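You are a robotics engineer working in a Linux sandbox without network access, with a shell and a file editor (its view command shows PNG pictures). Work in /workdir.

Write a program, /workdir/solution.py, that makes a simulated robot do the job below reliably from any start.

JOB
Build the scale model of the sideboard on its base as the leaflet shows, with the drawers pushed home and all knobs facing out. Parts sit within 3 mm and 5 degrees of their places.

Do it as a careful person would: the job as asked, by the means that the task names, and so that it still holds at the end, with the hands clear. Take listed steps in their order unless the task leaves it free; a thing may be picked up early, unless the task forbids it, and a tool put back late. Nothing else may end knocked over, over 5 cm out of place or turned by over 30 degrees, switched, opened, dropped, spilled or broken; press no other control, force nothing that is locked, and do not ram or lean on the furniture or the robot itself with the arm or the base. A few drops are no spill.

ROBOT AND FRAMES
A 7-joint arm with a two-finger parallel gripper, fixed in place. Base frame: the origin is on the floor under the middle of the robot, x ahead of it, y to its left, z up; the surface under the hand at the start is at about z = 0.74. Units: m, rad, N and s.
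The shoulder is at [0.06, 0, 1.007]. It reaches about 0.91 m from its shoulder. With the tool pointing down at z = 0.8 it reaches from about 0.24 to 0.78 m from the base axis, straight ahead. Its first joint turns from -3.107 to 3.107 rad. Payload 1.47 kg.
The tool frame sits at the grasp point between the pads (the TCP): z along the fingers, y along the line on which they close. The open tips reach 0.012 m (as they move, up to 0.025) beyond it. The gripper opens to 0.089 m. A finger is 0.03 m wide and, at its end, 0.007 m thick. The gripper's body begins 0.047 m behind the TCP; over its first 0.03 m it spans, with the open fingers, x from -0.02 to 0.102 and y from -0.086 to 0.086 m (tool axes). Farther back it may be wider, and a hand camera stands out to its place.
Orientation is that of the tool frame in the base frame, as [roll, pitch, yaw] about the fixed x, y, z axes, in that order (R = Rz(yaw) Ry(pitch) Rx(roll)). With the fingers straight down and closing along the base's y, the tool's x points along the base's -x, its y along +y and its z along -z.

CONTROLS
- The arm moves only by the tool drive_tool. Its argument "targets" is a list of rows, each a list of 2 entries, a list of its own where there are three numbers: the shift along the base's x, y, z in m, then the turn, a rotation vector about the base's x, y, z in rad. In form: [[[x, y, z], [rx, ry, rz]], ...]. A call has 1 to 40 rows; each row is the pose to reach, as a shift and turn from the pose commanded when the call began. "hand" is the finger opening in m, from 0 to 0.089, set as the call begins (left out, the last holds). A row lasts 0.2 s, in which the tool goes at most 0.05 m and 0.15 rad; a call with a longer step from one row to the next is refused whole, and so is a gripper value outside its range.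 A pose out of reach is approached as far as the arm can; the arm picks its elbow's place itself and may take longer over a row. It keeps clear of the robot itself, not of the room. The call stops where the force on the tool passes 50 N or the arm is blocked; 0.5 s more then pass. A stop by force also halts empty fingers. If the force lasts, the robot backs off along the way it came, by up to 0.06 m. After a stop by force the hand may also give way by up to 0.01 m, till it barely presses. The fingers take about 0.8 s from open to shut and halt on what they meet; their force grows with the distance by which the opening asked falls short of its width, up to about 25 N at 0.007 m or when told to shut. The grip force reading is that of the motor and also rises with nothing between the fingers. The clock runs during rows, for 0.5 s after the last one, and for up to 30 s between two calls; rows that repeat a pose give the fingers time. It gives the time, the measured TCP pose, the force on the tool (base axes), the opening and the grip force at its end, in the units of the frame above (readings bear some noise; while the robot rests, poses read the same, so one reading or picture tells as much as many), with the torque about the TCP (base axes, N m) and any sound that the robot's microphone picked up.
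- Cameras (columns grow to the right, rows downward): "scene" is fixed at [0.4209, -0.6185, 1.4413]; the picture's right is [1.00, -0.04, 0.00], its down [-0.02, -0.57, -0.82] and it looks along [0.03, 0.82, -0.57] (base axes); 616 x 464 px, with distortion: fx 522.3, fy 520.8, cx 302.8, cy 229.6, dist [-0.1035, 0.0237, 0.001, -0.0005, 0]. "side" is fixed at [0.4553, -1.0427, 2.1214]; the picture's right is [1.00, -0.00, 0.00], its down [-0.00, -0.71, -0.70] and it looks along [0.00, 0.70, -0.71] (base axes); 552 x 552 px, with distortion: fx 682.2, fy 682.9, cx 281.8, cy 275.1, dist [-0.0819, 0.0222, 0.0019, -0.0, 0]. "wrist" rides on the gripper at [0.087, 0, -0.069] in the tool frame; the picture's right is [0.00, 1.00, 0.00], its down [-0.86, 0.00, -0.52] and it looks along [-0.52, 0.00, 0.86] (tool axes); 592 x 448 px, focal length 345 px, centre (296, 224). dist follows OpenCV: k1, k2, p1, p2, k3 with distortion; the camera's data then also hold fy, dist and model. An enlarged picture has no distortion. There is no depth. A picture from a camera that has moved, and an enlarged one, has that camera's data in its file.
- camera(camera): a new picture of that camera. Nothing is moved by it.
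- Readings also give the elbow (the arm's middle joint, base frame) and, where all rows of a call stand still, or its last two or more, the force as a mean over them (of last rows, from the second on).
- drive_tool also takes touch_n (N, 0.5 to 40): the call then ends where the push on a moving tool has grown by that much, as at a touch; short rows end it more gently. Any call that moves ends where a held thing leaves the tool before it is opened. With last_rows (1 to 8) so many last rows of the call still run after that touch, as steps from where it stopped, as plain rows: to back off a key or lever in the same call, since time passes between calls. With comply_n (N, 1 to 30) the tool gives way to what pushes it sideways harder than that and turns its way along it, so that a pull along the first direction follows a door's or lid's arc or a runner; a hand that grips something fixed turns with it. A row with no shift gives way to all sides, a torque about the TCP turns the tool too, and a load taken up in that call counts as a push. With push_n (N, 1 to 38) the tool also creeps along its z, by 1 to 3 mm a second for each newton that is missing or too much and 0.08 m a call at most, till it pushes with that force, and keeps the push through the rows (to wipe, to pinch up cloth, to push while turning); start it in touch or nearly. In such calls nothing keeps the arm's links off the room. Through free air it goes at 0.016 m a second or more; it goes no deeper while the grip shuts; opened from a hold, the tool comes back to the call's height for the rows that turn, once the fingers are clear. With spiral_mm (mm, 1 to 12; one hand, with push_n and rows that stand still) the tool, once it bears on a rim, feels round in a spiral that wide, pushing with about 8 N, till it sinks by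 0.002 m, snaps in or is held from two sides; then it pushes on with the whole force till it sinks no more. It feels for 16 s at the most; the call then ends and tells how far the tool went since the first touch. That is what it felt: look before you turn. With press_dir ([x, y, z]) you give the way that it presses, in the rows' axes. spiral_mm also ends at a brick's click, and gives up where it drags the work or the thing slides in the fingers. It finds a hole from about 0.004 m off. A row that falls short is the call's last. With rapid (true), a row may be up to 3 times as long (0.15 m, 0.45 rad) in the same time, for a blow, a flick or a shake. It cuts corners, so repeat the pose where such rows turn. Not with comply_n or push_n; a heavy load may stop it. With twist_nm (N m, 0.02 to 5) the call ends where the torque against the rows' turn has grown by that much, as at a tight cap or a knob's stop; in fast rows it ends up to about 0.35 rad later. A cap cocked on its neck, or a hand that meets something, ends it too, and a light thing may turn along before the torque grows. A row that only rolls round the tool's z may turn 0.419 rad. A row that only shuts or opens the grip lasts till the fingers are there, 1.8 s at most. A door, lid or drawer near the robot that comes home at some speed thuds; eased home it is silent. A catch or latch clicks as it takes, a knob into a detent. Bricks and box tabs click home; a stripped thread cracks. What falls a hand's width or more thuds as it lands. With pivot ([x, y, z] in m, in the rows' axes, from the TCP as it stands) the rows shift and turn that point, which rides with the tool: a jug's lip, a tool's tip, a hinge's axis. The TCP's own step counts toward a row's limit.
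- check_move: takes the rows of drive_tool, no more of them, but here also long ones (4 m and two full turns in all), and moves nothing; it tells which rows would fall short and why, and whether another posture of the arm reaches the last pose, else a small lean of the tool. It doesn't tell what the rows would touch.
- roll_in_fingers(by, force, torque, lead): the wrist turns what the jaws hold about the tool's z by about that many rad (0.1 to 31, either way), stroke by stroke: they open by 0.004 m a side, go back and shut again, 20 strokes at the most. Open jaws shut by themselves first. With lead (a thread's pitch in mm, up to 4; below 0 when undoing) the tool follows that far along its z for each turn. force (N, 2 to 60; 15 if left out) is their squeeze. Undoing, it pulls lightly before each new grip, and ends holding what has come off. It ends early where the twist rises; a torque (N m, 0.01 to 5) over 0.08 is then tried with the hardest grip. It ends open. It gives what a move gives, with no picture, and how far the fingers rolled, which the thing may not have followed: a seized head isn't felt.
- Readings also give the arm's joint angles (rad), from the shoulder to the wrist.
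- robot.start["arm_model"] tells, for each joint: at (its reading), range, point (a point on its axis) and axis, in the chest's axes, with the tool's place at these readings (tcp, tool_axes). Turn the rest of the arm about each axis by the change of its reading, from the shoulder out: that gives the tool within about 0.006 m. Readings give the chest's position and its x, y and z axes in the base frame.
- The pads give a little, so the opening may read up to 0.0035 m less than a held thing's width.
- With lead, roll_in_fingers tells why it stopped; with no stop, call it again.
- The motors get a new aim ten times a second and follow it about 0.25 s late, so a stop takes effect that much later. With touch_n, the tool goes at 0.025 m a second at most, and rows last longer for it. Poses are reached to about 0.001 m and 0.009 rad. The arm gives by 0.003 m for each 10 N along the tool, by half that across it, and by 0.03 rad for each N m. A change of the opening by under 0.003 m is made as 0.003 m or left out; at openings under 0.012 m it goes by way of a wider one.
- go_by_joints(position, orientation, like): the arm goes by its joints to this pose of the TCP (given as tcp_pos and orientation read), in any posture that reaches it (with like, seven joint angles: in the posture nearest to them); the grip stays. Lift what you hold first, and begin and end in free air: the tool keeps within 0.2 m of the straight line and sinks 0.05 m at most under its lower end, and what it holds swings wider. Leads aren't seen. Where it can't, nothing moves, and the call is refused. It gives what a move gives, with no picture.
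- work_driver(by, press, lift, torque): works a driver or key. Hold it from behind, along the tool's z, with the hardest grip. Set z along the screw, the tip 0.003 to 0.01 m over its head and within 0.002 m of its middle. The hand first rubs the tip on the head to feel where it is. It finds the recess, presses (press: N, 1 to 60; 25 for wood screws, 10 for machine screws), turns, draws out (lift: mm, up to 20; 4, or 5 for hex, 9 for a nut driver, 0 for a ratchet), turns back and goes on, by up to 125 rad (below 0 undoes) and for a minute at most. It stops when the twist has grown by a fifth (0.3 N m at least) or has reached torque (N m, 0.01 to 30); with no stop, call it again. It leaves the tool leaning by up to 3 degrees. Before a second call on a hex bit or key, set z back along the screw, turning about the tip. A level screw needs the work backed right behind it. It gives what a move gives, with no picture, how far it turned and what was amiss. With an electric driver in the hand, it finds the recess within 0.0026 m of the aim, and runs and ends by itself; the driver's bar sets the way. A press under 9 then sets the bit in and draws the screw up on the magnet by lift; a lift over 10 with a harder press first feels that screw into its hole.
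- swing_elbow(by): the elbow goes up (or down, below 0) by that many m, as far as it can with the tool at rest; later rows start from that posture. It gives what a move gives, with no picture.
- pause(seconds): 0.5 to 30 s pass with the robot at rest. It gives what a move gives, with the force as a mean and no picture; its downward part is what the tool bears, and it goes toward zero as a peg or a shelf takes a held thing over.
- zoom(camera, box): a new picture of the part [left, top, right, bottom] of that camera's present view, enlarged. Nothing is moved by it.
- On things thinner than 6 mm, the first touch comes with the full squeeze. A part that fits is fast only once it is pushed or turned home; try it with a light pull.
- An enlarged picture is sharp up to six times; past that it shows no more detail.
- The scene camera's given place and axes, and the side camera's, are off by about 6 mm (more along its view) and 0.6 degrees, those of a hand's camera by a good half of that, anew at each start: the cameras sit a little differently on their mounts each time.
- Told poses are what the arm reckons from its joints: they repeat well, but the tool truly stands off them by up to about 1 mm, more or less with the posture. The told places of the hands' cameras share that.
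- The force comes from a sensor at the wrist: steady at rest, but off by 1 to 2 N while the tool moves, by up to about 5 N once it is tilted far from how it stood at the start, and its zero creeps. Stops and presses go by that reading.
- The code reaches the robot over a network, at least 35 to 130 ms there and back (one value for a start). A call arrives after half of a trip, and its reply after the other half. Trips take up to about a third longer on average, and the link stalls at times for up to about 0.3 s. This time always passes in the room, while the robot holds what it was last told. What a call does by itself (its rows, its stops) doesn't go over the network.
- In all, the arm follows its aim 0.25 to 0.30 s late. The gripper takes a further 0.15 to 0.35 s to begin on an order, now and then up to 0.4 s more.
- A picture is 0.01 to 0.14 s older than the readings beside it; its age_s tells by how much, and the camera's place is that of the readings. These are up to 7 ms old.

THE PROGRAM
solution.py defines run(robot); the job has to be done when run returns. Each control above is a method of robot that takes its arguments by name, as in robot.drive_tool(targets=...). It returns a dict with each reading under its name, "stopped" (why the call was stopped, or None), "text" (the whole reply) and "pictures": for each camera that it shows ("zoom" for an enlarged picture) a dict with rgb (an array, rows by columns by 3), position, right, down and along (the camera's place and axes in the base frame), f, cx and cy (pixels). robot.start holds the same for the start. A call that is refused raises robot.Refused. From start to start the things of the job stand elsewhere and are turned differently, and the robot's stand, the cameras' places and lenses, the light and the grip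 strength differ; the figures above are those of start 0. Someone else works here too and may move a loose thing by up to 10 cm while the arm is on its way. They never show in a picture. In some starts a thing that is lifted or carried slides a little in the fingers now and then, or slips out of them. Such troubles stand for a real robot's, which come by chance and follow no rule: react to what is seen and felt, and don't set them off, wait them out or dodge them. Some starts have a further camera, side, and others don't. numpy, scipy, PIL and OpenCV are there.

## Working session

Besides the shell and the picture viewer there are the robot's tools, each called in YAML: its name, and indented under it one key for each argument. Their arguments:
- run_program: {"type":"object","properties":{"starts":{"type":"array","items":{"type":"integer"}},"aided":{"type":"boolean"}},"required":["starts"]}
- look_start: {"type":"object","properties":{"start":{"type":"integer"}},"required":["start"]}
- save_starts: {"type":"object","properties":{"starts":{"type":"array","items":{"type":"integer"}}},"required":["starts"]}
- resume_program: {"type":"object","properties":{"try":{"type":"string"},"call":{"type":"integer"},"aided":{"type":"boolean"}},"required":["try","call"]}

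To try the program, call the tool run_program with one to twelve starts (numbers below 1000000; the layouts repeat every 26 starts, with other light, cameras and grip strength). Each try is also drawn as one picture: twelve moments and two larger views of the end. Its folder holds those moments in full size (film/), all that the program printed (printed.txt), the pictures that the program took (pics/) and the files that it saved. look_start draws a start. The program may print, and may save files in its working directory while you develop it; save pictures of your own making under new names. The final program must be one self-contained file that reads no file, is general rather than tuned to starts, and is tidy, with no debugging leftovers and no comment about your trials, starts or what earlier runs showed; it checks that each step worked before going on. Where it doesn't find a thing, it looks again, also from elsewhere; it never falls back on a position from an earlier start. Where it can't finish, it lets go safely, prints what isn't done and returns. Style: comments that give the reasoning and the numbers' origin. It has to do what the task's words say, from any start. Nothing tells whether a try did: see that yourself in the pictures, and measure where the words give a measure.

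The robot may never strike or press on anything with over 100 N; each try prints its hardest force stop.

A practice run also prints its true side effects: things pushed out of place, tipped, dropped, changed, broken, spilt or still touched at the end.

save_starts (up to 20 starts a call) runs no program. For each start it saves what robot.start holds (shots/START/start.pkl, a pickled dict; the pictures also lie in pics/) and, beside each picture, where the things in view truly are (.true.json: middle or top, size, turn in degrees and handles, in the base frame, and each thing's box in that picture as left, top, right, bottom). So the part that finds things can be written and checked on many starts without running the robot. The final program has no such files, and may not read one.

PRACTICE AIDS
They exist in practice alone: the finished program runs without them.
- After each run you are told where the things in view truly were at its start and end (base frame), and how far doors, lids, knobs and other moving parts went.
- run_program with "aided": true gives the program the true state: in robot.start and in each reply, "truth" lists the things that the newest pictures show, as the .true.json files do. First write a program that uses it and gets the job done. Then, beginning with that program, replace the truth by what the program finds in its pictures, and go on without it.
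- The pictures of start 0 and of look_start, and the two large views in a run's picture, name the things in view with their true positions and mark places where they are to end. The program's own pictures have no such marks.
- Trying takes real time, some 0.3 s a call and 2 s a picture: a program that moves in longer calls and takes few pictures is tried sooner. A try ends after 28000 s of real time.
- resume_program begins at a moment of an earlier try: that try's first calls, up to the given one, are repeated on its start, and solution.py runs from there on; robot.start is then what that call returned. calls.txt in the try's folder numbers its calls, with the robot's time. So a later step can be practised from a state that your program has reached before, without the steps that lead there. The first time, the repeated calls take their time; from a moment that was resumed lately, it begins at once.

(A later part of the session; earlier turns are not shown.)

View /workdir/v/a.png

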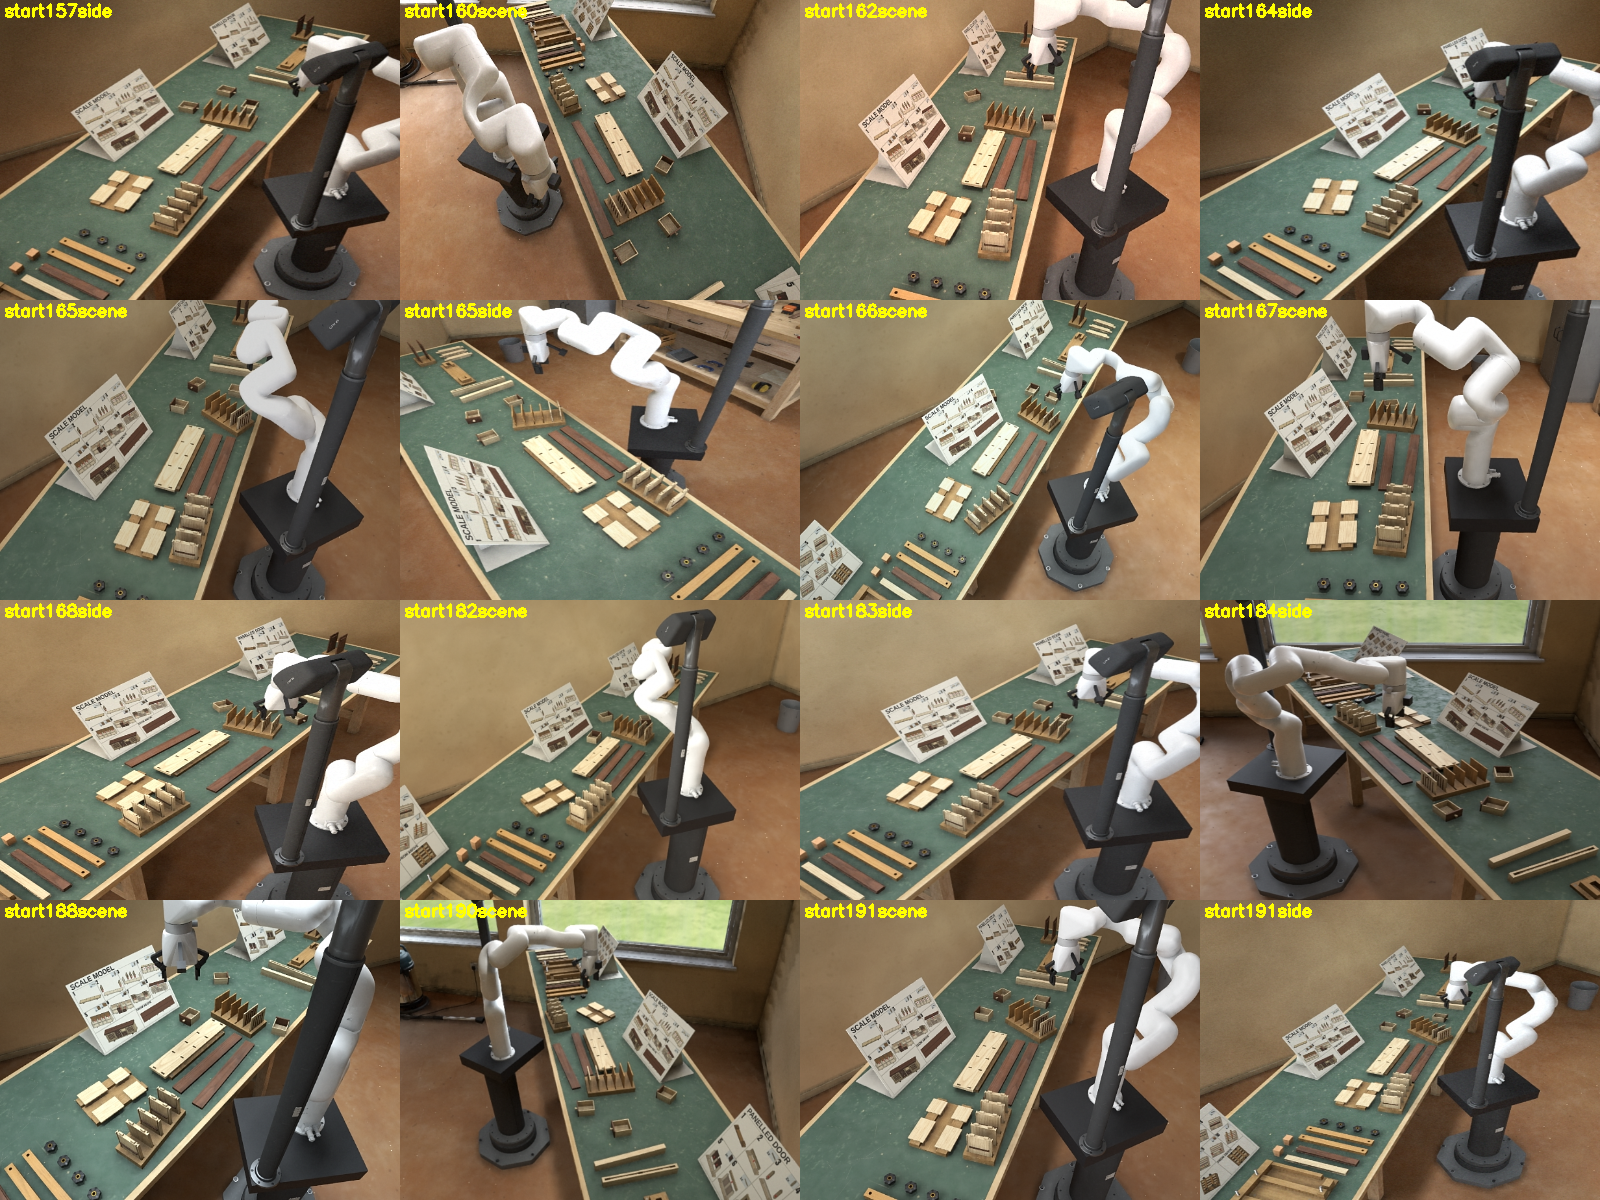

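```bash
cd /workdir; wc -l src/*.py; cat build.sh; ls dev; ls runs | tail -30
```

```text
   266 src/a_geom.py
   390 src/b_vision.py
   297 src/c_arm.py
   253 src/d_kit.py
   393 src/e_bench.py
   744 src/f_job.py
  2343 total
#!/bin/bash
cd /workdir
python3 - "$@" <<'PY'
import glob,sys
parts=[open(f).read().strip('\n') for f in sorted(glob.glob('src/*.py'))]
if len(sys.argv)==1: parts=['\n'.join(l for l in p.split('\n') if not l.endswith('# DEV')) for p in parts]
parts+=[open(f).read() for f in sys.argv[1:]]
open('solution.py','w').write('\n\n\n'.join(parts)+'\n')
PY
python3 -c "import solution"
X0.npy
abort.py
aside.py
b.sh
big.py
brief.sh
c.sh
cal1.py
cal2.py
cal3.py
calls.py
cases.txt
cfg.py
cfg_exp3.py
drop.py
dropview.py
e1.py
ed.py
exp.py
exp2.py
exp3.py
exp4.py
found.pkl
hook.py
lay.py
lib.py
m.py
map.py
mapdrop.py
mkresume.py
names.py
obs.pkl
py
rec.py
rect.py
resume.py
seedrop.py
show.py
slips.py
state.py
state_blob.py
survey_collect.py
t1.py
t10.py
t11.py
t12.py
t13.py
t14.py
t15.py
t16.py
t17.py
t18.py
t2.py
t3.py
t4.py
t5.py
t6.py
t7.py
t8.py
t9.py
t_base.py
t_bias.py
t_bias2.py
t_bias3.py
t_body.py
t_case.py
t_elbow.py
t_find.py
t_find2.py
t_ledge.py
t_list.py
t_map3.py
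t_mom.py
t_plan.py
t_plan2.py
t_plan3.py
t_plan4.py
t_plank.py
t_reach.py
t_review.py
t_shelf.py
t_shelf2.py
t_stat.py
t_top.py
t_track.py
t_track2.py
t_track3.py
t_way.py
why.py
x_hand.py
xlib.py
051_start183
051_start184
051_start185
051_start186
051_start187
051_start188
051_start189
051_start190
051_start191
051_start193
052_start208
052_start211
052_start218
053_start13
053_start14
053_start15
053_start16
053_start17
053_start18
053_start19
053_start20
053_start21
053_start22
053_start23
053_start24
054_start16
054_start17
054_start22
055_start17
056_start17
```

```bash
cd /workdir; cat src/a_geom.py; cat src/c_arm.py
```

```text
"""Builds the scale model of the sideboard as its leaflet shows.

Every part is known as a set of boxes. A part is located by laying the edges of those boxes
over the edges in the hand camera's pictures: where it lies, again just before the fingers
close, in the hand over its place, and once more when it has been let go. The same boxes keep
the hand clear of everything on the bench. Parts go in by touch, and the depth that they reach
tells whether they are seated. The fixed cameras, once aligned with what the hand camera has
found, add views from the side.

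The whole model is looked over after each step of the leaflet. A part that has slipped, fallen
or been moved is searched for, and is regripped on a rack or on the bench until it can go in.

Lengths are in mm and poses are 4 x 4 matrices; metres appear only in the calls to the robot.
The model's frame stands on the middle of its base: x to the right as seen from the front,
y to the back, z up. The front is the side that faces the robot, as the leaflet does.
"""
import contextlib
import functools
import itertools

import cv2
import numpy as np
from scipy.spatial import cKDTree
from scipy.spatial.transform import Rotation

TABLE = 740.0
X, Y, Z = np.eye(3)


class Trouble(Exception):
    """A step did not work out; the message says which and how."""


# ---------------------------------------------------------------------------- poses

def pose(shift=(0, 0, 0), turn=(0, 0, 0)):
    """A pose from a shift and a rotation vector."""
    result = np.eye(4)
    result[:3, :3] = cv2.Rodrigues(np.array(turn, float))[0]
    result[:3, 3] = shift
    return result


def spin(axis, degrees):
    return pose(turn=np.radians(degrees) * np.asarray(axis, float))


def inverse(frame):
    return np.linalg.inv(frame)


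def apply(frame, points):
    return np.asarray(points, float) @ frame[:3, :3].T + frame[:3, 3]


def shifted(frame, shift):
    """The pose moved along the robot's axes."""
    return pose(shift) @ frame


def turn_of(frame):
    return Rotation.from_matrix(frame[:3, :3]).as_rotvec()


def angle_between(first, second):
    return np.degrees(np.linalg.norm(turn_of(first @ inverse(second))))


def distance(first, second):
    return np.linalg.norm(first[:3, 3] - second[:3, 3])


def turned(frame, point, axis, degrees):
    """The pose turned about an axis through a point."""
    return pose(point) @ spin(axis, degrees) @ pose(-point) @ frame


def blend(start, goal, share):
    """The pose that lies a share of the way from start to goal."""
    point = (start + share * (goal - start))[:3, 3]
    return pose(point, share * turn_of(goal @ inverse(start))) @ pose(turn=turn_of(start))


def line(start, goal, step):
    """Poses along a straight line, up to step apart and 8 degrees, a little under what a row may turn."""
    count = int(np.ceil(max(distance(goal, start) / step, angle_between(goal, start) / 8, 1)))
    return [blend(start, goal, k / count) for k in range(1, count + 1)]


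def heading(vector):
    return np.degrees(np.arctan2(vector[1], vector[0]))


# ---------------------------------------------------------------------------- shapes

def block(x, y, z, chamfer=0.2, upright_chamfer=None):
    """A box; each extent is a width about zero or a pair of limits.

    Edges that are not chamfered are rounded by about 0.2 mm. A chamfer of None marks a box
    that only stands in for a round thing and has no edges to look for.
    """
    limits = np.array([sorted(e) if np.ndim(e) else (-e / 2, e / 2) for e in (x, y, z)], float)
    return limits[:, 0], limits[:, 1], chamfer, chamfer if upright_chamfer is None else upright_chamfer


class Solids:
    """Boxes somewhere in the room, as things that hide others or stand in the way."""

    def __init__(self, axes=(), centres=(), halves=()):
        self.axes = np.reshape(axes, (-1, 3, 3))
        self.centres = np.reshape(centres, (-1, 3))
        self.halves = np.reshape(halves, (-1, 3))

    @classmethod
    def of(cls, blocks):
        low, high = (np.array([b[k] for b in blocks]) for k in (0, 1))
        return cls([np.eye(3)] * len(low), (low + high) / 2, (high - low) / 2)

    def __add__(self, other):
        return Solids(np.r_[self.axes, other.axes], np.r_[self.centres, other.centres],
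                      np.r_[self.halves, other.halves])

    def at(self, frame):
        return Solids(frame[:3, :3] @ self.axes, apply(frame, self.centres), self.halves)

    def grown(self, margin):
        return Solids(self.axes, self.centres, self.halves + margin)

    def corners(self):
        signs = np.array(list(itertools.product((-1, 1), repeat=3)))
        return self.centres[:, None] + np.einsum("mij,mkj->mki", self.axes, self.halves[:, None] * signs)

    def span(self, direction):
        """The least and the greatest coordinate along a direction."""
        along = self.corners() @ direction
        return along.min(), along.max()

    def local(self, points):
        """The points in the frame of each box, by box and point."""
        return (points[None] - self.centres[:, None]) @ self.axes

    def contain(self, points):
        return (np.abs(self.local(points)) <= self.halves[:, None]).all(2).any(0)

    def hide(self, points, eyes):
        """For each point, whether a box cuts the line from it to the eye."""
        start = self.local(points)
        way = self.local(np.atleast_2d(eyes)) - start
        way[np.abs(way) < 1e-9] = 1e-9
        first, second = ((s * self.halves[:, None] - start) / way for s in (-1, 1))
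        enter, leave = np.minimum(first, second).max(2), np.maximum(first, second).min(2)
        return ((enter < leave) & (leave > 0) & (enter < 1)).any(0)

    def gap(self, other, enough=60.0):
        """The least gap between the two sets, from their separating axes; below 0 they overlap."""
        between = other.centres[None] - self.centres[:, None]
        radii = np.linalg.norm(self.halves, axis=1)[:, None] + np.linalg.norm(other.halves, axis=1)
        i, j = np.nonzero(np.linalg.norm(between, axis=2) - radii < enough)
        if not len(i):
            return enough
        mine, theirs = self.axes[i].transpose(0, 2, 1), other.axes[j].transpose(0, 2, 1)
        crossed = np.cross(mine[:, :, None], theirs[:, None]).reshape(-1, 9, 3)
        length = np.linalg.norm(crossed, axis=2, keepdims=True)
        crossed = np.where(length > 1e-3, crossed / np.maximum(length, 1e-3), mine[:, :1])
        axes = np.concatenate([mine, theirs, crossed], axis=1)
        apart = (np.abs(axes @ between[i, j, :, None]) - np.abs(axes @ self.axes[i]) @ self.halves[i, :, None]
                 - np.abs(axes @ other.axes[j]) @ other.halves[j, :, None])
        return min(enough, apart.max(1).min())


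class Shape:
    """A rigid thing made of boxes, with points spread along its outer edges.

    Holes are sunk into it and marks are painted on it; both only add edges.
    """

    def __init__(self, blocks, holes=(), marks=(), spacing=3.0):
        self.solids = Solids.of(blocks)
        filled, hollow = Solids.of([*blocks, *marks]), Solids.of(holes)
        quadrants = np.array(list(itertools.product((-1, 1), repeat=2)))
        found = {}
        for low, high, *chamfers in [*blocks, *holes, *marks]:
            for axis in range(3 if chamfers[0] is not None else 0):
                across = np.delete(np.eye(3), axis, axis=0)
                length, chamfer = high[axis] - low[axis], chamfers[axis == 2]
                count = max(2, round(length / spacing))
                for quadrant in quadrants if length > 0.5 else ():
                    points = np.tile(np.where(quadrant @ across > 0, high, low), (count, 1))
                    points[:, axis] = low[axis] + chamfer + (length - 2 * chamfer) * (np.arange(count) + 0.5) / count
                    # An outer edge has wood in just one of the four quadrants round it.
                    probes = points + 0.1 * (quadrants @ across)[:, None]
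                    wood = np.array([filled.contain(p) & ~hollow.contain(p) for p in probes])
                    for k in np.flatnonzero(wood.sum(0) == 1):
                        normals = -quadrants[wood[:, k].argmax()][:, None] * across
                        found[tuple(points[k].round(1))] = (points[k], np.eye(3)[axis], normals, chamfer, length)
        self.points, self.tangents, self.normals, self.chamfers, lengths = map(np.array, zip(*found.values()))
        # Short edges fix what long ones leave free, so they must not be outvoted.
        self.weights = np.minimum(1.0, np.sqrt(12.0 / lengths))

    @classmethod
    def joined(cls, members):
        """Several shapes, each with its pose, to be fitted as one."""
        whole = cls.__new__(cls)
        whole.solids = sum((shape.solids.at(frame) for shape, frame in members), Solids())
        whole.points = np.concatenate([apply(frame, shape.points) for shape, frame in members])
        whole.tangents = np.concatenate([shape.tangents @ frame[:3, :3].T for shape, frame in members])
        whole.normals = np.concatenate([shape.normals @ frame[:3, :3].T for shape, frame in members])
        whole.chamfers = np.concatenate([shape.chamfers for shape, _ in members])
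        whole.weights = np.concatenate([shape.weights for shape, _ in members])
        return whole


class Thing:
    """A shape at a pose in the robot's frame."""

    def __init__(self, shape, frame, kind=None):
        self.shape, self.frame, self.kind = shape, frame, kind

    def solids(self):
        return self.shape.solids.at(self.frame)


def solids_of(things):
    return sum((thing.solids() for thing in things), Solids())


# ---------------------------------------------------------------------------- the hand

WIDEST = 89.0
# The camera's nominal mount in the tool frame: columns are its right, down and along.
MOUNT = pose((86.7, 0, -69.3), (0, -np.arcsin(0.517), 0)) @ spin(Z, 90)


def tip_reach(opening):
    """How far the tips lie beyond the TCP: the fingers swing on 55 mm links (fitted by touch)."""
    return np.sqrt(55.0 ** 2 - (opening / 2 - 10) ** 2) - 30.0


def fingers(opening):
    """Pads, their backing, knuckles and links in the tool frame, from pictures of the hand."""
    tip, blocks = tip_reach(opening), []
    for side in (-1, 1):
        for width, thickness, near, far in ((30, 7, 0, 38), (17, 13, 7, 50), (26, 20, 36, 55), (24, 36, 46, 60),
                                            (24, min(50, 86.5 - opening / 2), 58, 110)):
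            blocks.append(block(width, (side * opening / 2, side * (opening / 2 + thickness)), (tip - far, tip - near)))
    return Solids.of(blocks)


# Palm, gripper with wrist, and the camera on its bracket.
HAND_BODY = Solids.of([block(46, 100, (-85, -47)), block((-60, 45), 100, (-290, -85)),
                       block((45, 112), 50, (-140, -47))])


def hand(opening):
    return fingers(opening) + HAND_BODY


def touching(tool, way, solids):
    """The tool, moved along the way to where its shut fingers, coming from afar, first touch the solids."""
    tool, tips = shifted(tool, -150 * way), fingers(0.0)
    for _ in range(80):
        gap = tips.at(tool).gap(solids)
        if gap < 0.02:
            break
        tool = shifted(tool, gap * way)
    return tool
# ---------------------------------------------------------------------------- the arm

OUT_OF_REACH = "out of reach"


class Kinematics:
    """The arm's joints, from the model that the robot gives at the start."""

    def __init__(self, start):
        model, chest = start["arm_model"], np.eye(4)
        chest[:3, :3] = np.transpose(start["chest axes"])
        chest[:3, 3] = 1000 * np.array(start["chest position"])
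        self.zero, self.limits = np.array(model["at"]), np.array(model["range"])
        self.points = apply(chest, 1000 * np.array(model["point"]))
        self.axes = np.array(model["axis"]) @ chest[:3, :3].T
        self.axes /= np.linalg.norm(self.axes, axis=1, keepdims=True)
        self.tool = chest @ pose(1000 * np.array(model["tcp"]),
                                 Rotation.from_matrix(np.transpose(model["tool_axes"])).as_rotvec())
        self.shoulder = self.points[1]
        # The sixth joint can be as far from the shoulder as the straight arm is long. It lies
        # behind the TCP and off the tool's axis, on the side that the last joint turns it to.
        self.length = np.linalg.norm(self.points[3] - self.shoulder) + np.linalg.norm(self.points[5] - self.points[3])
        wrist = apply(inverse(self.tool), self.points[5])
        self.behind, self.aside = -wrist[2], np.hypot(*wrist[:2])

    def spare_reach(self, tool):
        """How much further the arm could stretch with the tool at this pose."""
        shoulder = apply(inverse(tool), self.shoulder)
        return self.length - np.hypot(np.hypot(*shoulder[:2]) - self.aside, shoulder[2] + self.behind)

    def forearm(self, tool):
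        """A bar from the wrist halfway to the shoulder. The elbow may swing to the side, but is never much lower."""
        wrist = apply(tool, -self.behind * Z)
        back = self.shoulder - wrist
        return Solids(np.linalg.qr(np.c_[back, Z, X])[0], wrist + back / 4, (np.linalg.norm(back) / 4 + 40, 65, 100))

    def within_reach(self, tool):
        """The pose, drawn in towards the robot as far as is needed to reach it."""
        inward = (self.shoulder - tool[:3, 3]) * (1, 1, 0)
        for share in np.arange(0, 0.6, 0.004):
            if self.spare_reach(shifted(tool, share * inward)) > 3:
                break
        return shifted(tool, share * inward)

    def forward(self, angles):
        turns = Rotation.from_rotvec(self.axes * (angles - self.zero)[:, None]).as_matrix()
        frame, link, points, axes = np.eye(4), np.eye(4), [], []
        for point, axis, turn in zip(self.points, self.axes, turns):
            points.append(apply(frame, point))
            axes.append(frame[:3, :3] @ axis)
            link[:3, :3], link[:3, 3] = turn, point - turn @ point
            frame = frame @ link
        return frame @ self.tool, np.array(points), np.array(axes)

    def polar(self, tool):
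        """Bearing and radius about the first joint, height, then the tool's roll and lean.

        A roll of 0 has the camera on the far side. The last joint follows the roll, and cannot
        pass through 180 degrees, where the camera faces the robot.
        """
        out = tool[:3, 3] - self.shoulder
        relative = spin(Z, -heading(out)) @ tool @ spin(X, 180)
        lean = np.cross(Z, relative[:3, 2])
        lean *= np.arccos(np.clip(relative[2, 2], -1, 1)) / (np.linalg.norm(lean) + 1e-12)
        roll = heading((pose(turn=-lean) @ relative)[:3, 0])
        return np.array([heading(out), np.hypot(*out[:2]), tool[2, 3], roll, *np.degrees(lean[:2])])

    def from_polar(self, polar):
        bearing, radius, height, roll, *lean = polar
        return (pose((*self.shoulder[:2], height)) @ spin(Z, bearing) @ pose((radius, 0, 0), np.radians([*lean, 0]))
                @ spin(Z, roll) @ spin(X, 180))

    def posture(self, tool):
        """Joint angles for the pose with the elbow straight up, or None."""
        if self.spare_reach(tool) < 2:
            return None
        bearing, _, _, roll, *_ = self.polar(tool)
        angles, free = np.array([np.radians(bearing), 0.2, 0, 1.5, 0, 1.3, -np.radians(roll)]), [0, 1, 3, 4, 5, 6]
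        for _ in range(40):
            reached, points, axes = self.forward(angles)
            # A radian is weighed as 300 mm, about the length of the hand.
            error = np.r_[tool[:3, 3] - reached[:3, 3], 300 * turn_of(tool @ inverse(reached))]
            if np.linalg.norm(error) < 0.3:
                inside = (angles > self.limits[:, 0] + 0.05) & (angles < self.limits[:, 1] - 0.05)
                return angles if inside.all() else None
            slope = np.r_[np.cross(axes, reached[:3, 3] - points).T, 300 * axes.T][:, free]
            step = slope.T @ np.linalg.solve(slope @ slope.T + 25 * np.eye(6), error)
            angles[free] += step * min(1.0, 0.5 / np.abs(step).max())
        return None

    def strain(self, tool):
        """0 for an easy pose; it grows near the limits of reach and roll and with a straight wrist."""
        angles = self.posture(tool)
        # The arm turns its wrist over rather than bend it backwards, and may then run into a joint's end.
        # A mast stands behind the robot's left shoulder; the forearm meets it with the wrist at x = -0.12 m.
        if angles is None or abs(angles[6]) > 2.85 or angles[5] < 0.1 or apply(tool, -self.behind * Z)[0] < -80:
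            return np.inf
        return (max(0.0, 1 - self.spare_reach(tool) / 15) + 2 * max(0.0, abs(angles[6]) - 2.3)
                + 8 * max(0.0, 0.35 - angles[5]) + max(0.0, abs(angles[4]) - 1.2))


class Arm:
    """Moves the hand and takes its pictures.

    Poses are kept in the frame that the camera's told pose implies: that reading has no noise,
    while the TCP's reading has a small steady offset from it and some noise.
    """

    def __init__(self, robot):
        self.robot, self.joints, self.camera = robot, Kinematics(robot.start), Camera(robot, "wrist")
        # The reading has 0.15 mm of noise; its offset may be 0.7 mm and the mount's 3 mm.
        self.normal, self.right = np.diag(np.repeat([0.15 / 0.7, 0.15 / 3], 3) ** 2), np.zeros(6)
        self.bias = np.zeros(3)
        self.read(robot.start)
        self.aim = self.at
        self.anchor(robot.start["pictures"]["wrist"])

    def read(self, reply):
        turn = Rotation.from_euler("xyz", reply["orientation"]).as_rotvec()
        self.reading = pose(1000 * np.array(reply["tcp_pos"]), turn)
        self.at = shifted(self.reading, self.bias)
        self.opening = 1000 * reply["gripper_width"]
        self.angles = np.array(reply["joint angles"])
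        self.force = np.array(reply["contact_force"])

    def anchor(self, picture):
        """Takes the pose from a picture, and corrects the aim, which the next rows start from.

        The reading's offset stays put in the room and the mount's turns with the tool, so least
        squares over all pictures tell them apart. Each move ends about 0.3 mm and 0.15 degrees
        off its aim, anew each time, so only a third of a difference of that size is taken over.
        """
        tool = told_camera(picture) @ inverse(MOUNT)
        rows = np.c_[np.eye(3), tool[:3, :3]]
        self.normal += rows.T @ rows
        self.right += rows.T @ (tool - self.reading)[:3, 3]
        self.bias, mount = np.linalg.solve(self.normal, self.right).reshape(2, 3)
        self.at = tool @ pose(-mount)
        share = 0.35 if distance(self.at, self.aim) < 1.3 and angle_between(self.at, self.aim) < 0.6 else 1.0
        self.aim = blend(self.aim, self.at, share)

    def look(self, points=()):
        """A view of the hand camera, enlarged to the points."""
        picture = self.camera.picture(self.at @ MOUNT, points, 12.0)
        self.anchor(picture)
        return View(picture, self.camera.lens, fingers(self.opening).grown(0.7).at(self.at))

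    def solids(self):
        """The hand, and the links as bars 130 mm thick: what the arm hides from the fixed cameras."""
        points = self.joints.forward(self.angles)[1]
        whole = hand(self.opening).at(self.at)
        for start, end in itertools.pairwise([points[1] - 300 * Z, points[1], points[3], points[5]]):
            axes = np.linalg.qr(np.c_[end - start, X, Y])[0]
            whole += Solids(axes, (start + end) / 2, (np.linalg.norm(end - start) / 2 + 50, 65, 65))
        return whole

    def follow(self, path, **options):
        """Drives through the poses; gives the reason if the robot stops on the way."""
        path = list(path)
        while path:
            rows = []
            # A call has 40 rows at most, and a rotation vector is only clear below half a turn.
            while path and len(rows) < 40 and angle_between(path[0], self.aim) < 170:
                last = path.pop(0)
                rows.append([((last - self.aim)[:3, 3] / 1000).tolist(), turn_of(last @ inverse(self.aim)).tolist()])
            reply = self.robot.drive_tool(targets=rows, **options)
            self.read(reply)
            if reply["stopped"] or OUT_OF_REACH in reply["text"]:
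                self.aim = self.at
                if "left the tool" in (reply["stopped"] or ""):
                    raise Trouble("the part slipped out of the fingers")
                return reply["stopped"] or OUT_OF_REACH
            self.aim = last
        return None

    def go(self, goal, step=45.0, rest=1, **options):
        """A straight move; the last row is repeated to let the arm, which follows late, come to rest."""
        return self.follow(line(self.aim, goal, step) + [goal] * rest, **options)

    def feel(self, goal, force=5.0):
        """A straight move that ends at a touch; gives how far short of the goal it ended.

        A stop takes effect 0.25 s late, so the first and last 9 mm, where touches are due, go at
        7.5 mm/s. 5 N is well above the sensor's error of 2 N and too little to shift a held part.
        """
        way = goal[:3, 3] - self.aim[:3, 3]
        way /= np.linalg.norm(way) + 1e-9
        rows = line(self.aim, goal, 1.5)
        rows = rows[:6] + rows[6:-6][2::3] + rows[6:][-6:]
        if not self.follow(rows + [goal], touch_n=force):
            return 0.0
        left = max(0.0, (goal - self.at)[:3, 3] @ way)
        self.aim = shifted(goal, -left * way)
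        return left

    def rub(self, path, force):
        """Follows the path while pressing down; the first rows give the force time to build up."""
        self.follow([self.aim] * 3 + path, push_n=force, press_dir=[0, 0, -1])
        self.aim = self.at

    def grip(self, opening):
        self.follow([self.aim], hand=opening / 1000)

    def rise(self, height):
        """Goes straight up, as far as the arm's reach allows."""
        path = [self.aim]
        for rise in np.arange(40, height + 40 - self.aim[2, 3], 40):
            path += line(path[-1], self.joints.within_reach(shifted(self.aim, rise * Z)), 48.0)
        self.follow(path)

    def unfold(self):
        """Goes by the joints, high over the bench, into the posture with the elbow up and the camera far out."""
        bearing = self.joints.polar(self.aim)[0]
        self.rise(TABLE + 420)
        for limit, radius in itertools.product((70, 35, 0), (520, 440)):
            goal = self.joints.from_polar([np.clip(bearing, -limit, limit), radius, TABLE + 460, 0, 0, 0])
            try:
                self.read(self.robot.go_by_joints(
                    position=(goal[:3, 3] / 1000).tolist(), like=self.joints.posture(goal).tolist(),
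                    orientation=Rotation.from_matrix(goal[:3, :3]).as_euler("xyz").tolist()))
            except self.robot.Refused:
                continue
            self.aim = self.at
            return

    def routes(self, goal):
        """Ways to the goal: up, round the first joint and down; the low and direct ones first."""
        first, last = self.joints.polar(self.aim), self.joints.polar(goal)
        for rise, radius in sorted(itertools.product(range(0, 330, 20), (2000, 520, 400)),
                                   key=lambda way: way[0] + 60 * (way[1] < 2000) + 30 * (way[1] < 500)):
            corners = [first]
            for end, inward in ((first, False), (first, True), (last, True), (last, False)):
                corner = end.copy()
                corner[2] = max(first[2], last[2]) + rise
                corner[1] = min(end[1], radius) if inward else end[1]
                corners.append(corner)
            corners.append(last)
            path = [self.aim]
            for start, end in zip(corners, corners[1:]):
                change = np.abs(end - start)
                length = np.linalg.norm([np.radians(change[0]) * max(start[1], end[1]), change[1], change[2]])
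                turn = abs((end - start)[0] + (end - start)[3]) + np.hypot(*change[4:])
                count = int(np.ceil(max(length / 42, turn / 7.5) - 0.01))
                for k in range(1, count + 1):
                    between = self.joints.within_reach(self.joints.from_polar(start + (end - start) * k / count))
                    path += line(path[-1], between, 48.0)
                # A repeated row keeps the arm, which follows late, from cutting the corner.
                path += path[-1:] * (count > 0)
            yield path + line(path[-1], goal, 48.0)

    def free_route(self, goal, body, obstacles):
        def room(tool):
            return (body.at(tool) + self.joints.forearm(tool)).gap(obstacles, 25.0)

        def clear(tool, margin):
            near_ends = [gap - 1.5 + 0.5 * np.linalg.norm((tool - end)[:2, 3]) for end, gap in ends]
            return room(tool) > min(margin, *near_ends)

        ends = [(end, room(end)) for end in (self.aim, goal)]
        # 20 mm covers tracking and the obstacles' uncertainty; less has to do right over the ends and in tight spots.
        for margin in (20.0, 6.0, 0.0):
            for path in self.routes(goal):
                if all(clear(tool, margin) for leg in itertools.pairwise(path) for tool in line(*leg, 22.0)):
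                    return path[1:]
        raise Trouble("there is no free way for the hand")

    def travel(self, goal, obstacles, load=None, opening=None):
        """Goes to the goal through free air, with the load (in the tool frame) clear of everything."""
        # The fingers may take 1.5 s to move, which is longer than a short way lasts.
        if opening is not None and opening < self.opening and fingers(self.opening).at(goal).gap(obstacles) < 10:
            self.grip(opening)
        body, options = hand(self.opening) + (load or Solids()), {}
        if opening is not None:
            body, options = body + fingers(opening), {"hand": opening / 1000}
        # The elbow wanders, as the third joint shows, until the first joint is at its end.
        for wound_up in (load is None and abs(self.angles[2]) > 0.7, True):
            if wound_up:
                self.unfold()
            stopped = self.follow(self.free_route(goal, body, obstacles), **options)
            if stopped != OUT_OF_REACH:
                break
        if stopped:
            raise Trouble(f"the arm stopped on its way: {stopped}")

    def view_poses(self, point, away, obstacles, rolls=(0, 45, -45, 90, -90, 135, -135), slants=(0, 15, 31, -15, -30)):
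        """Poses from which the camera sees the point; the easy ones, and those listed early, first."""
        options = []
        for (rank, slant), (order, roll) in itertools.product(enumerate(slants), enumerate(rolls)):
            upright = spin(Z, heading(point - self.joints.shoulder) + roll) @ spin(X, 180)
            tool = upright @ spin(Y, np.degrees(np.arcsin(-MOUNT[0, 2])) - slant)
            tool = shifted(tool, point - apply(tool @ MOUNT, (0, 0, away)))
            if (hand(WIDEST).at(tool) + self.joints.forearm(tool)).gap(obstacles) > 20:
                options.append((0.3 * rank + 0.05 * order + self.joints.strain(tool), tool))
        tools = [tool for cost, tool in sorted(options, key=lambda option: option[0]) if cost < np.inf]
        if not tools:
            raise Trouble("the camera cannot get over the spot")
        return tools
```

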